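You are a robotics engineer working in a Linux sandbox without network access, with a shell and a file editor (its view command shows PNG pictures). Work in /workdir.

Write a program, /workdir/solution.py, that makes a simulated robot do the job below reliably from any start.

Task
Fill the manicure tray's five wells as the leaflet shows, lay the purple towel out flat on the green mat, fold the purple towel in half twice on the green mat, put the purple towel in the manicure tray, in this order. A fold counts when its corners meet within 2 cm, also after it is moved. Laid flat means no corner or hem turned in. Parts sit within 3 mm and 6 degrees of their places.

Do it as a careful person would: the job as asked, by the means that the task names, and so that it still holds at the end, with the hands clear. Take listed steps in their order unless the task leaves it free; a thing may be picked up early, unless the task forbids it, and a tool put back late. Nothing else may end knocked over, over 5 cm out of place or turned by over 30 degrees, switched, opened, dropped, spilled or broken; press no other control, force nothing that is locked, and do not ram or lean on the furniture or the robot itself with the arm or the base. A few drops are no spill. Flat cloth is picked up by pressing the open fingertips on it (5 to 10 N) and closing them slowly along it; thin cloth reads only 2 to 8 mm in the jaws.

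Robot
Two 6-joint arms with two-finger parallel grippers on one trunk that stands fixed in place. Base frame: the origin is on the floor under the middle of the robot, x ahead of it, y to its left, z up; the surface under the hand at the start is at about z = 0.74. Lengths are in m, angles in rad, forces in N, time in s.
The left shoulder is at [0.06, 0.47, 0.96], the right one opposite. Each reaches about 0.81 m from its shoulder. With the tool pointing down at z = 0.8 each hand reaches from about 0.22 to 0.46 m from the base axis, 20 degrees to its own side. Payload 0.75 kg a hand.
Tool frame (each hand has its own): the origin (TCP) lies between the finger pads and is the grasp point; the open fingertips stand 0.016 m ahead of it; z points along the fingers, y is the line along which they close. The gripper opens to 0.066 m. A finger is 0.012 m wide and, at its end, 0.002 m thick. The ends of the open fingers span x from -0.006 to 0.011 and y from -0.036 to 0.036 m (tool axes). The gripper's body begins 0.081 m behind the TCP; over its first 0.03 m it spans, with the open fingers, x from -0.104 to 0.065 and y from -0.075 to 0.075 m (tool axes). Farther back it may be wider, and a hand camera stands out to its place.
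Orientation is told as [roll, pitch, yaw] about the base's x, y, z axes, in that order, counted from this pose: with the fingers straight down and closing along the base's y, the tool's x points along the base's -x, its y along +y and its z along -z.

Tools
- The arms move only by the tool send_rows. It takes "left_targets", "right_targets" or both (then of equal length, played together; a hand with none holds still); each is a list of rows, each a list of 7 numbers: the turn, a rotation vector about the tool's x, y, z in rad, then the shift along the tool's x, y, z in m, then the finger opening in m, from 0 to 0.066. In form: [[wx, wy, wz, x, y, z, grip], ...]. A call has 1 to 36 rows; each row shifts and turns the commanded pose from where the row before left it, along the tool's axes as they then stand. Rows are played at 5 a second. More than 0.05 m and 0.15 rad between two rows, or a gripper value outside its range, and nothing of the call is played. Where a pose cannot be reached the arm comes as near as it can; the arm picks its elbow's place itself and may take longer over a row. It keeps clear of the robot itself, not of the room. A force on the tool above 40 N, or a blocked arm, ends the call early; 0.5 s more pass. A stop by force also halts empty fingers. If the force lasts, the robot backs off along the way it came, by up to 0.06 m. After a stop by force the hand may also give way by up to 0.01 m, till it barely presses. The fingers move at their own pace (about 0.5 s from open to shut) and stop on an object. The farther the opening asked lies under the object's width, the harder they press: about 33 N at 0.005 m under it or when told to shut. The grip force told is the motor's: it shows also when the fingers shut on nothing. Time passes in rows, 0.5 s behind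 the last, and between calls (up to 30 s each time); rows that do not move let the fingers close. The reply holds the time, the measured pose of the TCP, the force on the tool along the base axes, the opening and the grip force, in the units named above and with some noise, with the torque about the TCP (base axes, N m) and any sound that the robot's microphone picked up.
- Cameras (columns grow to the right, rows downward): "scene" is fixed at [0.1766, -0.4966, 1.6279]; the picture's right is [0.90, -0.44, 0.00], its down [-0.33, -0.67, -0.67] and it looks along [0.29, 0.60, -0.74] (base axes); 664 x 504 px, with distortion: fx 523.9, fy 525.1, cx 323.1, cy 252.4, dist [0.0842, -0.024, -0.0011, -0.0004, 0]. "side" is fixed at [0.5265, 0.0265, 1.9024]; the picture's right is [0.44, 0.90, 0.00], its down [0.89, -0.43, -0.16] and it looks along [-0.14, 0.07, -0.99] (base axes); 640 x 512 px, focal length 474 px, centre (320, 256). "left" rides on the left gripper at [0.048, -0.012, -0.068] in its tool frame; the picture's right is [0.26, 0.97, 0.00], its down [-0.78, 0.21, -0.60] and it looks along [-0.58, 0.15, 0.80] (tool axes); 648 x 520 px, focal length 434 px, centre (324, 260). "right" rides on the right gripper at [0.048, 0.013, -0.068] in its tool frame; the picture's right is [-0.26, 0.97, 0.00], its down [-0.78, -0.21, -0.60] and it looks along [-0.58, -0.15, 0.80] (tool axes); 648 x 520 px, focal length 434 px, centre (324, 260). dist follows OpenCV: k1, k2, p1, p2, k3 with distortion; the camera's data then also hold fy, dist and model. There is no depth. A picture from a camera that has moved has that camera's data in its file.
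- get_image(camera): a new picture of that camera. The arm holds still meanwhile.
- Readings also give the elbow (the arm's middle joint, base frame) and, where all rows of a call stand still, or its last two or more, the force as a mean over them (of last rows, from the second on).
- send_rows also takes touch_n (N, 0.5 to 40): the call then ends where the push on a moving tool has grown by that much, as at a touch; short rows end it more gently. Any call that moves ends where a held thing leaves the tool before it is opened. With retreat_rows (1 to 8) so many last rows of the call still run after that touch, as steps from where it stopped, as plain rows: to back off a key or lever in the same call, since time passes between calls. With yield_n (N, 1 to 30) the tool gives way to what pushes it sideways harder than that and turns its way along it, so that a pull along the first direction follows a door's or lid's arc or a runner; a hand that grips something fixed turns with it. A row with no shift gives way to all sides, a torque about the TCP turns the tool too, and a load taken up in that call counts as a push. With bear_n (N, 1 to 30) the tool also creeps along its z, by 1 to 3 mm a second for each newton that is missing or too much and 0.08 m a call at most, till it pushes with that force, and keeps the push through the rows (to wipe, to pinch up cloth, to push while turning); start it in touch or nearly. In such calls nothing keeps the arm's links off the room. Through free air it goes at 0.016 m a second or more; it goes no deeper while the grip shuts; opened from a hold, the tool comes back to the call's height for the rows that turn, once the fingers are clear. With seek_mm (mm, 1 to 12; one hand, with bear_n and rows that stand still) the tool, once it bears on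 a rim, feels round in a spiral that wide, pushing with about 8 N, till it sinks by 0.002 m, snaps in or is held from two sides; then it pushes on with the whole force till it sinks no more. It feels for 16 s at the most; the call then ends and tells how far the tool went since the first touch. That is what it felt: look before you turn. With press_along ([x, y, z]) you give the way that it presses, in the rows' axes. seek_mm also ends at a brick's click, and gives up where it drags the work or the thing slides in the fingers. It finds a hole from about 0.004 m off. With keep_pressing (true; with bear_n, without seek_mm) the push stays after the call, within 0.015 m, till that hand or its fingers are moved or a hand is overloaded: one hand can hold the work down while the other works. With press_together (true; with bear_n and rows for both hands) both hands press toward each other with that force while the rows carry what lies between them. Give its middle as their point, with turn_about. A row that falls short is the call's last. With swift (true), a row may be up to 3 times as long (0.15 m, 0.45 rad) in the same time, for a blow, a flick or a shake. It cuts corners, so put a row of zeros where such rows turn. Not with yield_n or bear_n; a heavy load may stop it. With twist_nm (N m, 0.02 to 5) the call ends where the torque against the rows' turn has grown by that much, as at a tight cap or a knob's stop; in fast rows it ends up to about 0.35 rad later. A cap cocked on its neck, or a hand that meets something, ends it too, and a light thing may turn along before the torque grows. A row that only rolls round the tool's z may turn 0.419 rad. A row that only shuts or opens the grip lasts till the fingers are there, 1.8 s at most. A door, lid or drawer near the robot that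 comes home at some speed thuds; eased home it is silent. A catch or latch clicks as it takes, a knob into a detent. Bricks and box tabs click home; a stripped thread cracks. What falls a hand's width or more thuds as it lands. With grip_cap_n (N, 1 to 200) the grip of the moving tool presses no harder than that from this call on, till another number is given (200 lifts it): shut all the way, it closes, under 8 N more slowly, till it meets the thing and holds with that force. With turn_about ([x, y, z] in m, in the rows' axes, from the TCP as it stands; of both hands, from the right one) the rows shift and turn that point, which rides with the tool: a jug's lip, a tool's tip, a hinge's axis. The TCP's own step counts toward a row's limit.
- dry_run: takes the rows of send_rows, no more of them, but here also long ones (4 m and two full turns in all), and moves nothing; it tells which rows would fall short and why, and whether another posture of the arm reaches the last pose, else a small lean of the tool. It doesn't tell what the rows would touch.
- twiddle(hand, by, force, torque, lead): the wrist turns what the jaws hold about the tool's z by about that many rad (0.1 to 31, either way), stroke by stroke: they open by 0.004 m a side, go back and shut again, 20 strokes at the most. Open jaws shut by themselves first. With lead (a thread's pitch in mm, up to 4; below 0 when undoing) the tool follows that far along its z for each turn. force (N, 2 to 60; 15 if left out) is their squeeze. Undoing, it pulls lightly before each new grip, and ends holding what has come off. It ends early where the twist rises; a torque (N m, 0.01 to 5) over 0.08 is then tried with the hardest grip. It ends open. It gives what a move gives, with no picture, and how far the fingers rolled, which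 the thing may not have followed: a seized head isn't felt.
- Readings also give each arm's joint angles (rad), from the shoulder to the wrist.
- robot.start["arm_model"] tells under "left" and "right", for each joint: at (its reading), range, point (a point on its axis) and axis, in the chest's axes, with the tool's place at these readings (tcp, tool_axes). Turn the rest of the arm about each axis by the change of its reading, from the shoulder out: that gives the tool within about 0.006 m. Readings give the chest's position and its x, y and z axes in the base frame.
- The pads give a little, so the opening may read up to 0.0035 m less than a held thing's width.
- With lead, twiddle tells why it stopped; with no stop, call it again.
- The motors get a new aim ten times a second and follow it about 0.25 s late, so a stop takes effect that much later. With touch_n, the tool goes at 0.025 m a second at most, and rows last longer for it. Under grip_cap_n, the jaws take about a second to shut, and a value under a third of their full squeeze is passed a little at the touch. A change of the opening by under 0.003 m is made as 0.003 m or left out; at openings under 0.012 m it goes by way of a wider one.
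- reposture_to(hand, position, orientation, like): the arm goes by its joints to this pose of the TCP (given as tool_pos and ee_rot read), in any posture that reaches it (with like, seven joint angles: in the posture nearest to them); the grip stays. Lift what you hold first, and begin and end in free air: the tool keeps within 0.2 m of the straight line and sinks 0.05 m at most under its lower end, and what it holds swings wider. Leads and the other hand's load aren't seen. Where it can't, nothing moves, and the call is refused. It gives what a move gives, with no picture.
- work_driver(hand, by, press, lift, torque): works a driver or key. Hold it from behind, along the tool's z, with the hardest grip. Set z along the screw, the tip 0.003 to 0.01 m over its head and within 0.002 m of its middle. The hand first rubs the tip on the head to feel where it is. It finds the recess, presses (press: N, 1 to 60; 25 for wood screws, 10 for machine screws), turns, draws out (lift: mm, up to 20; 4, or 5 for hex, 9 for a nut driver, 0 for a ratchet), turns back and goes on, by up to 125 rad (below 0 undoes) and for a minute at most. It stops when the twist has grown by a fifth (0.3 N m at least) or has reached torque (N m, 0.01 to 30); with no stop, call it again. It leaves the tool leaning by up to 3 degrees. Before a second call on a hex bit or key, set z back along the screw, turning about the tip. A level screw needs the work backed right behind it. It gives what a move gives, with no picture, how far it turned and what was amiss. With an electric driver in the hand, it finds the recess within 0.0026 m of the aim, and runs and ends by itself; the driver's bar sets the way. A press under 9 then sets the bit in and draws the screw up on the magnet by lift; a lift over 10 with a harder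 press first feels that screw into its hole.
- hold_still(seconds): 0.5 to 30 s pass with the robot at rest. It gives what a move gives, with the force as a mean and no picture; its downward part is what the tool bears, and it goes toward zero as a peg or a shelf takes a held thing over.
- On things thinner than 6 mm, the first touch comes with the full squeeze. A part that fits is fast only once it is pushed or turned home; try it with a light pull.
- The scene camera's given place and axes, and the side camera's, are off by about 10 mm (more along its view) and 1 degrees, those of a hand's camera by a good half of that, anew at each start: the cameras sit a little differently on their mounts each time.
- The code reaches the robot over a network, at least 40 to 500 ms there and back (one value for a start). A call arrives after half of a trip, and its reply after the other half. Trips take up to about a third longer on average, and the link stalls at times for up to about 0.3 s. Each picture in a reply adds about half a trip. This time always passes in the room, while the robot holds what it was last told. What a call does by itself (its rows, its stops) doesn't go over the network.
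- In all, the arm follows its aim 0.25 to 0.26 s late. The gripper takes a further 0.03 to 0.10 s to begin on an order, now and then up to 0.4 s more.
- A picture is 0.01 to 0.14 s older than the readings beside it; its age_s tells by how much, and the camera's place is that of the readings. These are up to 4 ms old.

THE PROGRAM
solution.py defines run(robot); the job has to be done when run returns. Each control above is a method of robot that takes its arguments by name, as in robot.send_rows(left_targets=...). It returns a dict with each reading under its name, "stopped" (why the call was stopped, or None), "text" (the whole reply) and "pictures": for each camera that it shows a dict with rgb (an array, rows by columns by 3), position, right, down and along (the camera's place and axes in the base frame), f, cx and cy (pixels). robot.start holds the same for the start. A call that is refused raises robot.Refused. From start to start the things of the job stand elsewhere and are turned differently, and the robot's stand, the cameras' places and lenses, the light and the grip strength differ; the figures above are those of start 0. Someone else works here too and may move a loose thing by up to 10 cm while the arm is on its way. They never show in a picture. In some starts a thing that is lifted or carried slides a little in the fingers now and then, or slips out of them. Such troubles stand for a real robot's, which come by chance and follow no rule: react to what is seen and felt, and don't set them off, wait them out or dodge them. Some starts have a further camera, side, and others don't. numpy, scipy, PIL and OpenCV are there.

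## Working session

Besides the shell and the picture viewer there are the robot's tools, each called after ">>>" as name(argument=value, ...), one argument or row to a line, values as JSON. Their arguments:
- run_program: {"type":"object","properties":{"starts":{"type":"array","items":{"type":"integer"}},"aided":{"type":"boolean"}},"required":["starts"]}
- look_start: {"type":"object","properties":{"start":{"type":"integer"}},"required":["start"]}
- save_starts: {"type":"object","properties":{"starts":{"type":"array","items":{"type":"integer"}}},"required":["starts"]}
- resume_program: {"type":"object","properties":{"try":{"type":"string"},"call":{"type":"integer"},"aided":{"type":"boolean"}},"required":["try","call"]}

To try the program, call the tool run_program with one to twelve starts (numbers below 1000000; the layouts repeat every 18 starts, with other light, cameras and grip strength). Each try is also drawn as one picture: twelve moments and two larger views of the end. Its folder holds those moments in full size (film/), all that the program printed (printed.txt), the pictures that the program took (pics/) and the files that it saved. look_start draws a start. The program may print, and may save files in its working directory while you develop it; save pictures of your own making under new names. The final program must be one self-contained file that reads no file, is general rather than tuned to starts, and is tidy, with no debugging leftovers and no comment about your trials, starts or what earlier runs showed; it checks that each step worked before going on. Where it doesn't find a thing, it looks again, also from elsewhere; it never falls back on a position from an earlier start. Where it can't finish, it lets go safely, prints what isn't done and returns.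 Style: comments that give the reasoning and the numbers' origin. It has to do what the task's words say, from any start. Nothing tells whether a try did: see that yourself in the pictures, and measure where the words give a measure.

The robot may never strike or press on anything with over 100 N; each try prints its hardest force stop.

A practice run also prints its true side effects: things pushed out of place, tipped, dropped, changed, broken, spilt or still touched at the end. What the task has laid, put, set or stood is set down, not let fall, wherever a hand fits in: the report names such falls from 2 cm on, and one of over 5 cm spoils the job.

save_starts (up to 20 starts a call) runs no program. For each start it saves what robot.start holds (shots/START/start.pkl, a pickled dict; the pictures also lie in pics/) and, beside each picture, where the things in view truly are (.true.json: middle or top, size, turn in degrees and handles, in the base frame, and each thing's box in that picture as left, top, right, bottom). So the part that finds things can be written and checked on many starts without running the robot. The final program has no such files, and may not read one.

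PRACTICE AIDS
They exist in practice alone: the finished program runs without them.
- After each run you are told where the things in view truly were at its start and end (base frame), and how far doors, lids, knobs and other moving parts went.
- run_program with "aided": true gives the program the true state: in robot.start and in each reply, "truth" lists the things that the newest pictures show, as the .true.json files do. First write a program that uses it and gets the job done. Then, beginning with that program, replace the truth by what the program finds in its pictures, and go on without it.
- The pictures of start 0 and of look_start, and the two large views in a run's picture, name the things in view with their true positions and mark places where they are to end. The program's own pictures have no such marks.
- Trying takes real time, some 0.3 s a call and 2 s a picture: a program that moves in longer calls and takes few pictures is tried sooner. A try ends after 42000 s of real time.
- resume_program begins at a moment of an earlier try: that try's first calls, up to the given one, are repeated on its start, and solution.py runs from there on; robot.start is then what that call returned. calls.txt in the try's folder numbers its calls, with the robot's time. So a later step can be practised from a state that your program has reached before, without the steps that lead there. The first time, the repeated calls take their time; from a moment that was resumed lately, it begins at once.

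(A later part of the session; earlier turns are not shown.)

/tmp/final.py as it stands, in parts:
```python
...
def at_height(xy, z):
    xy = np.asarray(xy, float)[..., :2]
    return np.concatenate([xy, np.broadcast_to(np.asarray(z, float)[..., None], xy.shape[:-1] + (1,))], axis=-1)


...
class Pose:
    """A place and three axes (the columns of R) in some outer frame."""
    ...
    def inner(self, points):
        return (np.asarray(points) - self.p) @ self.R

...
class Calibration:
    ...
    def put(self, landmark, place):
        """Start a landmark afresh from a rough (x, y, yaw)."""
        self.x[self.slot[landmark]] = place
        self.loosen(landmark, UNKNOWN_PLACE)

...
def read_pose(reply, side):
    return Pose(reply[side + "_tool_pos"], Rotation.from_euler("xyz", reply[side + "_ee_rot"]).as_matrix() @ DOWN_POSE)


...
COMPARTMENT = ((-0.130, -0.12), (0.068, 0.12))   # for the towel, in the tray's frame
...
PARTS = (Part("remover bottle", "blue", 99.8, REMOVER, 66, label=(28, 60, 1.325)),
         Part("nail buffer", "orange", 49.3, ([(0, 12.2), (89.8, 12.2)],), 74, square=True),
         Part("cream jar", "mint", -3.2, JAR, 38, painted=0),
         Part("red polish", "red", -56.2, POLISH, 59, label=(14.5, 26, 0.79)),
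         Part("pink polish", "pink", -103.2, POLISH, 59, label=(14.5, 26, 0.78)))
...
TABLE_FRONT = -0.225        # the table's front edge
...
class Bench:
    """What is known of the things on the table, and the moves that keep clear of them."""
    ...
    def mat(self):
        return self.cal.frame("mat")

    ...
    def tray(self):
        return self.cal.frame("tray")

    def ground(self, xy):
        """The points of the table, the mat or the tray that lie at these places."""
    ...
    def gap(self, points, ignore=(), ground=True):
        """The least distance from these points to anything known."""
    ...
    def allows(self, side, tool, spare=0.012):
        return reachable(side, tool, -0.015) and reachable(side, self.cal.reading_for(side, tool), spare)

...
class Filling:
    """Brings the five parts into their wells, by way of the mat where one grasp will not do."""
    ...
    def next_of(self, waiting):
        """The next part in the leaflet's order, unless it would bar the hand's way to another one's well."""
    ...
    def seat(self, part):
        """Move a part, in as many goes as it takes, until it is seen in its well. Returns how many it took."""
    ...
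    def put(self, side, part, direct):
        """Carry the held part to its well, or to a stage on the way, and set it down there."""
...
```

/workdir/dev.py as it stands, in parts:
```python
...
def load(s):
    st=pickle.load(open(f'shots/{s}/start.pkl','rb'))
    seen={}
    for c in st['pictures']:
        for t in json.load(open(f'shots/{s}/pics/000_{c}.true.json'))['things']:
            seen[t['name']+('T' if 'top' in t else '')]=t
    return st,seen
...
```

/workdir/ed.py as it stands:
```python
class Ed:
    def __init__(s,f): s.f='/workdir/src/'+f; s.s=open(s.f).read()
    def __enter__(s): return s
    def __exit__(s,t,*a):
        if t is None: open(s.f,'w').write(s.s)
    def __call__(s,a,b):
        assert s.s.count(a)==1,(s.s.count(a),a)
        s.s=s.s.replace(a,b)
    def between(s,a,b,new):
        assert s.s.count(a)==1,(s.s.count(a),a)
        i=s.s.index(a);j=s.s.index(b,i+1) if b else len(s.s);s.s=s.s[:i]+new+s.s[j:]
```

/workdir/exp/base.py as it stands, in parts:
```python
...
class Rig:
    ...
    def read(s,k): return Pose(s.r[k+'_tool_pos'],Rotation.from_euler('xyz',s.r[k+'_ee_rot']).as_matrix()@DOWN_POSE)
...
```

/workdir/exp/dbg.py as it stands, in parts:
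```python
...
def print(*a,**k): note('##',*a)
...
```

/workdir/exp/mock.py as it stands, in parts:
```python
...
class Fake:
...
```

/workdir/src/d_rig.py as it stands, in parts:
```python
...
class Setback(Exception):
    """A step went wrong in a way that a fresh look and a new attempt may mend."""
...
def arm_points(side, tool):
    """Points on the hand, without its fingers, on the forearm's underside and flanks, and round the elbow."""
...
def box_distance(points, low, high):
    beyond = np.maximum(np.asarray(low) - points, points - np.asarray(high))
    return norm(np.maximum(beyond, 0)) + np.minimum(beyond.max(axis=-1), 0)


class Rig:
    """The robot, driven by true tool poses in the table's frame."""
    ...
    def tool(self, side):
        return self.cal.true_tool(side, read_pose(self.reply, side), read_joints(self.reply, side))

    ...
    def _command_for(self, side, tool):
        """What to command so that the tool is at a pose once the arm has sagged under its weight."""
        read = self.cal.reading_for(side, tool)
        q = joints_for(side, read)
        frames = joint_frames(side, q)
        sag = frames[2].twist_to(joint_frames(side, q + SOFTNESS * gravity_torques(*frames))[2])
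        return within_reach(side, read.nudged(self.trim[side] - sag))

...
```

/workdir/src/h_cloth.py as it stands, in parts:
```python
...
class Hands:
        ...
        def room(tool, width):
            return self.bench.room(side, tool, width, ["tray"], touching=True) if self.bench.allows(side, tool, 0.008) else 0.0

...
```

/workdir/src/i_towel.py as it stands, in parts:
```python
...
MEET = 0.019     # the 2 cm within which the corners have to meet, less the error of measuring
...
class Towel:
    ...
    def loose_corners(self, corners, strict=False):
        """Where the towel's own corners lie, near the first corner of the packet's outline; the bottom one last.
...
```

```bash
cd /workdir && sed -n 122,128p src/d_rig.py; echo ...; sed -n 230,235p src/h_cloth.py; echo ...; sed -n 251,256p src/h_cloth.py; echo; cat exp/mock.py; grep -n "def room" -A12 src/f_bench.py; grep -n "def allows" -A12 src/f_bench.py; grep -n "def follow" -A45 src/d_rig.py
```

```text
        """
        for side in paths:
            if read_joints(self.reply, side)[2] < JOINT_LOW[2]:   # the elbow is straight, or bent the wrong way
                self.refresh_command(side, 0.04)
        lines = {side: [self.command[side]] + [self._command_for(side, pose) for pose in path] for side, path in paths.items()}
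        # Rows that each leg needs; a row may turn by 0.15 rad at the most.
        legs = np.max([[max(norm(b.p - a.p) / step, norm(a.twist_to(b)[:3]) / min(0.14, 8 * step), 1e-6)
...
                # The last joint turns against the yaw. If it seems to turn with it, it would have to pass its stop.
                if abs(MIRROR[side] * q[5] + wrap(yaw - heading(way))) < np.pi and self.bench.allows(side, tool, 0.01):
                    # A lean that is merely wished for must not straighten the wrist or come near anything.
                    if not share or (q[4] * np.cos(q[3]) > 0.3 and self.bench.gap(arm_points(side, tool), ground=False) > 0.015):
                        return tool
                    break
...
        the heading that the inner finger is to get later, for which the wrist must have room.
        """
        def room(tool, width):
            return self.bench.room(side, tool, width, ["tray"], touching=True) if self.bench.allows(side, tool, 0.008) else 0.0

        bite, margin = BITE + 0.01 * min(layers - 1, 2), 0.006 + 0.002 * layers

from dev import *
import time,sys,traceback
exec(lib());ATTEMPTS=1
np.set_printoptions(precision=3,suppress=True,linewidth=200)
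class Fake:
    class Refused(Exception): pass
    def __init__(s,st):
        s.start=st;s.r={k:v for k,v in st.items() if k!='pictures'};s.p={k:read_pose(st,k) for k in SHOULDER};s.t=0;s.worst={};s.tag=''
    def send_rows(s,**kw):
        n=0;T={k:kw[k+'_targets'] for k in SHOULDER if k+'_targets' in kw};n=len(next(iter(T.values())))
        tag='/'.join(f.name for f in traceback.extract_stack()[1:-3])[-45:]
        for i in range(n):
            for k in T:
                r=np.array(T[k][i]);assert norm(r[:3])<=.15 and norm(r[3:6])<=.05 and 0<=r[6]<=.066,r
                q0=joints_for(k,s.p[k]);s.p[k]=s.p[k]@Pose(r[3:6],turn(r[:3]));s.r[k+'_width']=max(r[6],.008)
                q=joints_for(k,s.p[k])
                for nm,val,lim in(('room',B.room(k,s.p[k],r[6],['tray'],True),.004),('jump',-abs(q-q0).max(),-.7),('reach',reachable(k,s.p[k],-.004,RESERVE+.01)*1.,.5),('apart',B.apart(k,s.p[k],s.p[OTHER[k]]),.04)):
                    if val<lim: s.worst[nm,k,tag]=min(s.worst.get((nm,k,tag),9),round(float(val),3))
                s.r[k+'_joint angles']=np.insert(q,2,0);s.r[k+'_tool_pos']=s.p[k].p;s.r[k+'_ee_rot']=Rotation.from_matrix(s.p[k].R@DOWN_POSE).as_euler('xyz')
        s.t+=n/5+.6;s.r['stopped']=None;return dict(s.r)
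    def reposture_to(s,**k): s.r['stopped']=None;return dict(s.r)
    def get_image(s,camera): return s.start
def shape(P):
    f=Footprint.__new__(Footprint);f.views=[];f.z=MAT_Z;f.grid=Grid(*WORK_AREA,.002);m=np.zeros(f.grid.shape,np.uint8)
    cv2.fillPoly(m,[f.grid.cells(np.array(P)).round().astype(np.int32)],1);f.mask=m>0;f.area=m.sum()*4e-6;f.middle=f.grid.xy[f.mask].mean(0);f.outline=f.grid.points(outlines(f.mask,1.)[0][0]);return f
def box(x0,x1,y0,y1): return shape([[x0,y0],[x1,y0],[x1,y1],[x0,y1]])
Bench.register=Bench.tray_in_place=lambda s,v:True
MM=[]
def ground_corners(v,f,g):
    print('   views',*['%s%d/%d/%d'%(w.camera[0],np.degrees(heading(-f.inner(p))),np.degrees(np.arcsin(unit(f.inner(p)+[0,0,.018])[2])),norm(f.inner(p))*1000) for w,p in zip(v,CAM[-len(v):])]);return np.array([[.002,.006],[.002,.001]])
CAM=[];_lk=Rig.look
def look(s,k,p=None):
    if k in SHOULDER: CAM.append((s.aim[k]@s.cal.mount[k]).p)
    return _lk(s,k,p)
Rig.look=look
def find_corners(v,f): return np.array([[0,0,0],[0,.004,-.004],[.003,MM.pop(0),.01]]),np.ones(3)
Footprint.covers0=Footprint.covers;Footprint.covers=lambda s,p:s.covers0(p) if np.ndim(p)>1 else False
for st_i in map(int,os.environ['S'].split()):
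    st,seen=load(st_i);rb=Fake(st);rig=Rig(rb);B=Bench(rig);t0=time.time()
    mx,my=seen['green matT']['top'][:2];tr=seen['manicure tray']
    rig.cal.put('mat',np.array([mx,my,0]));rig.cal.put('tray',np.r_[tr['centre'][:2],np.radians(tr['yaw'])])
    B.places={p:B.tray@p.well for p in PARTS}
    T=Towel(B);T.last_seen=np.array(seen['purple towel']['centre']);far=min(mx+.146,.685);y=my-.01;e=my-.185;x1=max(mx-.025,.46);sg=(-1)**st_i
    W=np.array([[.06,.24],[-.15,.05],[-.11,.01],[-.17,-.07],[.06,-.22]])*[1,sg]+[mx,.04]
    Footprint.hem_share=lambda s,a,b:float(min(norm(a-W[3]),norm(b-W[3]))<.02 or s.area>.1)
    c=B.tray.outer([[x,yy,0] for x,yy in((-.105,-.1),(.043,-.1),(.043,.1),(-.105,.1))])[:,:2]
    Q=[shape(np.array(seen['purple towel']['corners'])[:,:2]),shape(W),box(far-.26,far,y-.198,y+.198),box(far-.293,far,y-.198,y+.198),box(x1-.137,x1+.01,my-.19,my+.213),box(x1-.137,x1+.01,e,e+.2),box(x1-.137,x1+.01,my+.02,my+.22),shape(c)]
    x=T.open_ground[0]
    Q2=[shape([[x,.03*g],[x-.08,-.07*g],[x,-.25*g],[x+.08,-.07*g]]) for g in(1,-1)]+[box(x1-.137,x1+.01,e,e+.2)]*4
    def see(spots,d=.4,z=0): T.hands.glance(np.array(spots),[],d);return Q.pop(0)
    def see_end(p,r,z=0): T.hands.glance(round_about(p,r),[],.28);return Q2.pop(0)
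    T.see=see;T.see_end=see_end;L=[.36,.47];h0=T.hang
    def hang(k):
        try:h0(k)
        except Setback as ex: assert 'hang' in str(ex),ex
        return L.pop(0)
    T.hang=hang;MM[:]=[.01,.01,.01]
    try: T.stow(T.draw_near(T.fold_across(T.fold_lengthwise(T.lay_flat()))));k,p=T.first_pinch(shape(c));print('   first',k,p.cost,p.opening);T.hands.pinch({k:p})
    except Exception: print(traceback.format_exc()[-700:])
    print('start',st_i,mx,my,'t %.0f cpu %.0f'%(rb.t,time.time()-t0))
    for k,v in rb.worst.items(): print('   ',*k,v)
64:    def room(self, side, tool, width=OPEN, ignore=(), touching=False):
65-        """The gap round the arm at a pose; with `touching`, the fingertips may be on the ground."""
66-        body, jaws = arm_points(side, tool), jaw_points(width)
67-        if side in self.loads and self.loads[side][0] not in ignore:
68-            part, held = self.loads[side]
69-            jaws = np.vstack([jaw_points(part.grip_width), held.outer(part.skin)])
70-        return min(self.gap(body, ignore), self.gap(tool.outer(jaws), ignore, ground=not touching))
71-
72-    def apart(self, side, tool, other=None):
73-        """The gap between this arm at a pose and the other one, where it is or at `other`."""
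74-        other = other or self.rig.aim[OTHER[side]]
75-        clouds = [np.vstack([arm_points(arm, pose), pose.outer(jaw_points(OPEN))])[::2]
76-                  for arm, pose in ((side, tool), (OTHER[side], other))]
--
118:        def room(height):
119-            route = self.route(side, goal, height)[1:-1]
120-            between = [a.blend(b, share) for a, b in zip(route, route[1:]) for share in (0.25, 0.5, 0.75)]
121-            return min(0.02, *(self.room(side, pose) for pose in route + between))
122-
123-        best = (-np.inf, None)
124-        for height in max(self.rig.aim[side].p[2], goal.p[2]) + np.array([0.0, 0.025, 0.05, 0.08, 0.12]):
125-            best = max(best, (round(room(height), 3), -height))
126-            if best[0] >= 0.02:
127-                break
128-        return -best[1]
129-
130-    def travel(self, goals, height=TRAVEL_Z, step=0.035, **options):
79:    def allows(self, side, tool, spare=0.012):
80-        return reachable(side, tool, -0.015) and reachable(side, self.cal.reading_for(side, tool), spare)
81-
82-    # ---- travel ----
83-
84-    def hub(self, side, yaw=None):
85-        """A pose in free air in front of the shoulder, where the hand can turn any way."""
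86-        place = SHOULDER[side] + [0.27, MIRROR[side] * 0.10, 0.05]
87-        return Pose(place, tool_axes(heading(outward(side, place)) if yaw is None else yaw))
88-
89-    def _swing(self, side, start, end):
90-        """Poses from start to end with the joints moving evenly, so that none runs into its stop."""
91-        first, last = joints_for(side, start), joints_for(side, end)
117:    def follow(self, paths, step=0.03, grips=None, rest=0, **options):
118-        """Take one or both tools through their lists of poses, in step with each other.
119-
120-        `step` is the most metres per row, `grips` the openings to reach evenly on the way,
121-        and `rest` the number of still rows at the end.
122-        """
123-        for side in paths:
124-            if read_joints(self.reply, side)[2] < JOINT_LOW[2]:   # the elbow is straight, or bent the wrong way
125-                self.refresh_command(side, 0.04)
126-        lines = {side: [self.command[side]] + [self._command_for(side, pose) for pose in path] for side, path in paths.items()}
127-        # Rows that each leg needs; a row may turn by 0.15 rad at the most.
128-        legs = np.max([[max(norm(b.p - a.p) / step, norm(a.twist_to(b)[:3]) / min(0.14, 8 * step), 1e-6)
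129-                        for a, b in zip(line, line[1:])] for line in lines.values()], axis=0)
130-        stops = np.r_[0, np.cumsum(legs)]
131-        count = int(np.ceil(stops[-1]))
132-        progress = np.interp(np.linspace(0, stops[-1], count + 1), stops, np.arange(len(stops)))
133-        rows = {}
134-        for side, line in lines.items():
135-            poses = [line[int(s)].blend(line[min(int(s) + 1, len(line) - 1)], s % 1) for s in progress]
136-            poses[1:-1] = [drawn_in(side, pose) for pose in poses[1:-1]]
137-            openings = np.interp(progress[1:], [0, len(line) - 1], [self.grip[side], {**self.grip, **(grips or {})}[side]])
138-            moves = [a.inv() @ b for a, b in zip(poses, poses[1:])]
139-            rows[side] = [[*turn_of(move.R), *move.p, opening] for move, opening in zip(moves, openings)]
140-            rows[side] += [[0.0] * 6 + [openings[-1]]] * rest
141-            self.command[side], self.aim[side] = line[-1], paths[side][-1]
142-        self._play(rows, options)
143-
144-    def _command_for(self, side, tool):
145-        """What to command so that the tool is at a pose once the arm has sagged under its weight."""
146-        read = self.cal.reading_for(side, tool)
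147-        q = joints_for(side, read)
148-        frames = joint_frames(side, q)
149-        sag = frames[2].twist_to(joint_frames(side, q + SOFTNESS * gravity_torques(*frames))[2])
150-        return within_reach(side, read.nudged(self.trim[side] - sag))
151-
152-    def set_jaws(self, openings, **options):
153-        """Run each named hand's jaws through its list of openings; the arms hold still."""
154-        self._play({side: [[0.0] * 6 + [opening] for opening in series] for side, series in openings.items()}, options)
155-
156-    def _play(self, rows, options):
157-        for first in range(0, len(next(iter(rows.values()))), 36):   # a call takes 36 rows at the most
158-            targets = {side + "_targets": np.array(part[first:first + 36], float).tolist() for side, part in rows.items()}
159-            self.reply = self.robot.send_rows(**targets, **options)
160-            self.grip.update({side: targets[side + "_targets"][-1][6] for side in rows})
161-            if self.reply["stopped"] or any("out of reach" in key for key in self.reply):   # the call ended early
162-                lack = max(norm(self.miss(side)[3:]) for side in rows)
```

```bash
cd /workdir && python3 - <<'EOF'
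from ed import Ed
with Ed('d_rig.py') as r:
    r("""        lines = {side: [self.command[side]] + [self._command_for(side, pose) for pose in path] for side, path in paths.items()}
""","""        lines = {side: [self.command[side]] + [self._command_for(side, pose) for pose in path]
                 for side, path in paths.items()}
""")
with Ed('h_cloth.py') as r:
    r("""                    if not share or (q[4] * np.cos(q[3]) > 0.3 and self.bench.gap(arm_points(side, tool), ground=False) > 0.015):
""","""                    if not share or (q[4] * np.cos(q[3]) > 0.3
                                     and self.bench.gap(arm_points(side, tool), ground=False) > 0.015):
""")
    r("""            return self.bench.room(side, tool, width, ["tray"], touching=True) if self.bench.allows(side, tool, 0.008) else 0.0
""","""            allowed = self.bench.allows(side, tool, 0.008)
            return self.bench.room(side, tool, width, ["tray"], touching=True) if allowed else 0.0
""")
with Ed('i_towel.py') as r:
    r("""        loose = self.loose_corners(corners)
        if pdist(loose).max() > MEET:
            raise Setback("its corners do not meet")
""","""        loose = self.loose_corners(corners)
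        check_meeting(loose, "on the mat")
""")
    r("""        if box_distance(bench.tray.inner(at_height(corners, 0.0))[:, :2], *COMPARTMENT).max() > 0.015:   # it may lean on the brim
            raise Setback("it hangs over the tray's brim")
        if pdist(self.loose_corners(corners, strict=True)).max() > MEET:
            raise Setback("its corners have come apart in the tray")
""","""        beyond = box_distance(bench.tray.inner(at_height(corners, 0.0))[:, :2], *COMPARTMENT).max()
        if beyond > 0.015:   # so far it only leans on the brim
            raise Setback("it hangs over the tray's brim")
        check_meeting(self.loose_corners(corners, strict=True), "in the tray")
""")
    r("""class Towel:
""","""def check_meeting(loose, where):
    spread = pdist(loose).max()
    if spread > MEET:
        raise Setback(f"its corners lie {1000 * spread:.0f} mm apart {where}")


class Towel:
""")
EOF
cat > exp/mockf.py <<'EOF'
from dev import *
import time,sys,traceback
exec(open('exp/mock.py').read().split('def shape')[0])
Bench.register=Bench.tray_in_place=lambda s,v:True
Filling.expect=lambda *a:None
Filling.measure_hold=lambda s,side,l=1:s.rig.tool(side)@s.bench.loads[side][1]
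Rig.miss=lambda s,k:np.zeros(6)
Rig.tool=lambda s,k:s.aim[k] if hasattr(s,'aim') and k in s.aim else read_pose(s.reply,k)
for st_i in map(int,os.environ['S'].split()):
    st,seen=load(st_i);rb=Fake(st);rig=Rig(rb);B=Bench(rig);t0=time.time()
    mx,my=seen['green matT']['top'][:2];tr=seen['manicure tray']
    rig.cal.put('mat',np.array([mx,my,0]));rig.cal.put('tray',np.r_[tr['centre'][:2],np.radians(tr['yaw'])])
    for p in PARTS:
        k=[n for n in seen if p.name in n][0];B.places[p]=Pose(B.ground(np.array(seen[k]['centre'])),np.eye(3))
    F=Filling(B);F.locate=lambda p:(F.label_known.add(p),B.places[p])[1]
    w=list(PARTS)
    while w:
        p=F.next_of(w);w.remove(p);print('  ',p.name,round(B.mat.inner(B.places[p].p)[0]-TABLE_FRONT,3),F.seat(p))
    print('start',st_i,'t %.0f cpu %.0f'%(rb.t,time.time()-t0))
EOF
(S="9" timeout 250 python3 - < exp/mockf.py 2>&1 | tail -22) & (S="3" timeout 250 python3 - < exp/mock.py 2>&1 | tail -22 | cut -c1-150); wait
```

```text
   views l104/61/156 l53/69/154 l-9/60/157 l-18/26/162 l53/27/156 r114/26/160
   views l104/61/156 l53/69/154 l-9/60/157 l-17/25/212 l53/27/156 l113/32/209
   first left 0.0 0.038
start 3 0.561 0.07 t 425 cpu 14
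   remover bottle 0.043 1
Traceback (most recent call last):
  File "<stdin>", line 18, in <module>
  File "<string>", line 1530, in seat
Failure: the cream jar could not be put in its well
```

```bash
cd /workdir && sed -i 's/(F.label_known.add(p),/(p.label and F.label_known.add(p),/' exp/mockf.py && (S="9" timeout 250 python3 - < exp/mockf.py 2>&1 | tail -12) & (cd /workdir; sleep 1; S="4" timeout 250 python3 - < exp/mockf.py 2>&1 | tail -12); wait; cd /workdir; cat src/*.py > solution.py; python3 -c "import solution; print(solution.run)"; head -40 solution.py
```

```text
   remover bottle 0.034 1
   nail buffer 0.125 2
   cream jar 0.083 1
   red polish 0.096 1
   pink polish 0.025 2
start 4 t 233 cpu 12
   remover bottle 0.043 1
   cream jar 0.141 1
   nail buffer 0.176 2
   red polish 0.02 1
   pink polish 0.023 2
start 9 t 226 cpu 14
<function run at 0x7f39acbad1c0>
import collections
import contextlib
import itertools
import time

import cv2
import numpy as np
from scipy import ndimage
from scipy.spatial import cKDTree
from scipy.spatial.distance import cdist, pdist
from scipy.spatial.transform import Rotation

# ======================================================================================
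# Geometry and kinematics
# ======================================================================================

TABLE_Z = 0.74                          # from the robot's data sheet
MAT_Z = TABLE_Z + 0.003                 # the mat is 3 mm thick
OPEN = 0.066                            # widest opening of the jaws
TIP = 0.016                             # the fingertips stand this far ahead of the TCP
UP = np.array([0.0, 0.0, 1.0])
DOWN_POSE = np.diag([-1.0, 1.0, -1.0])  # tool axes when ee_rot reads zero

# Link lengths and joint ranges, taken from robot.start["arm_model"].
SHOULDER = {"left": np.array([0.06, 0.47, 0.96]), "right": np.array([0.06, -0.47, 0.96])}
MIRROR = {"left": -1.0, "right": 1.0}   # the left arm counts its three roll joints backwards
UPPER_ARM = np.array([0.0596, 0.0, 0.3])
FOREARM = 0.3
HAND = 0.1997
# The elbow (straight at 0.2) and the wrist (straight at 0) are kept bent, off their singularities,
# and the forearm is not rolled over.
JOINT_LOW = np.array([-3.0, -1.78, 0.30, -1.8, 0.22, -3.0])
JOINT_HIGH = np.array([3.0, 1.205, 3.05, 1.8, 2.17, 3.0])
RESERVE = np.array([0, 0, 0, 0.6, 0.06, 0.1])   # planned poses leave this much more for corrections


def unit(v):
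    v = np.asarray(v, float)
    return v / np.maximum(np.linalg.norm(v, axis=-1, keepdims=True), 1e-12)
```

```bash
cd /workdir && python3 - <<'EOF'
s=open('src/a_kin.py').read()
doc='''"""Fills the manicure tray's wells, lays the towel flat on the mat, folds it twice and puts it in the tray.

The arms are soft and the cameras sit a little differently each time, so the robot first calibrates
itself on the mat, the tray and its own fingers. Every step is then looked at before the next one
begins. One that did not work raises a Setback and is done anew; a Failure ends the job safely.
"""
'''
if not s.startswith('"""'): open('src/a_kin.py','w').write(doc+s)
EOF
cat src/*.py > solution.py; python3 -c "import solution"; cp solution.py final_1.py; df -h /workdir | tail -1; du -sh runs
```

```text
/dev/vda        252G   15G   67G  18% /
12G	runs
```

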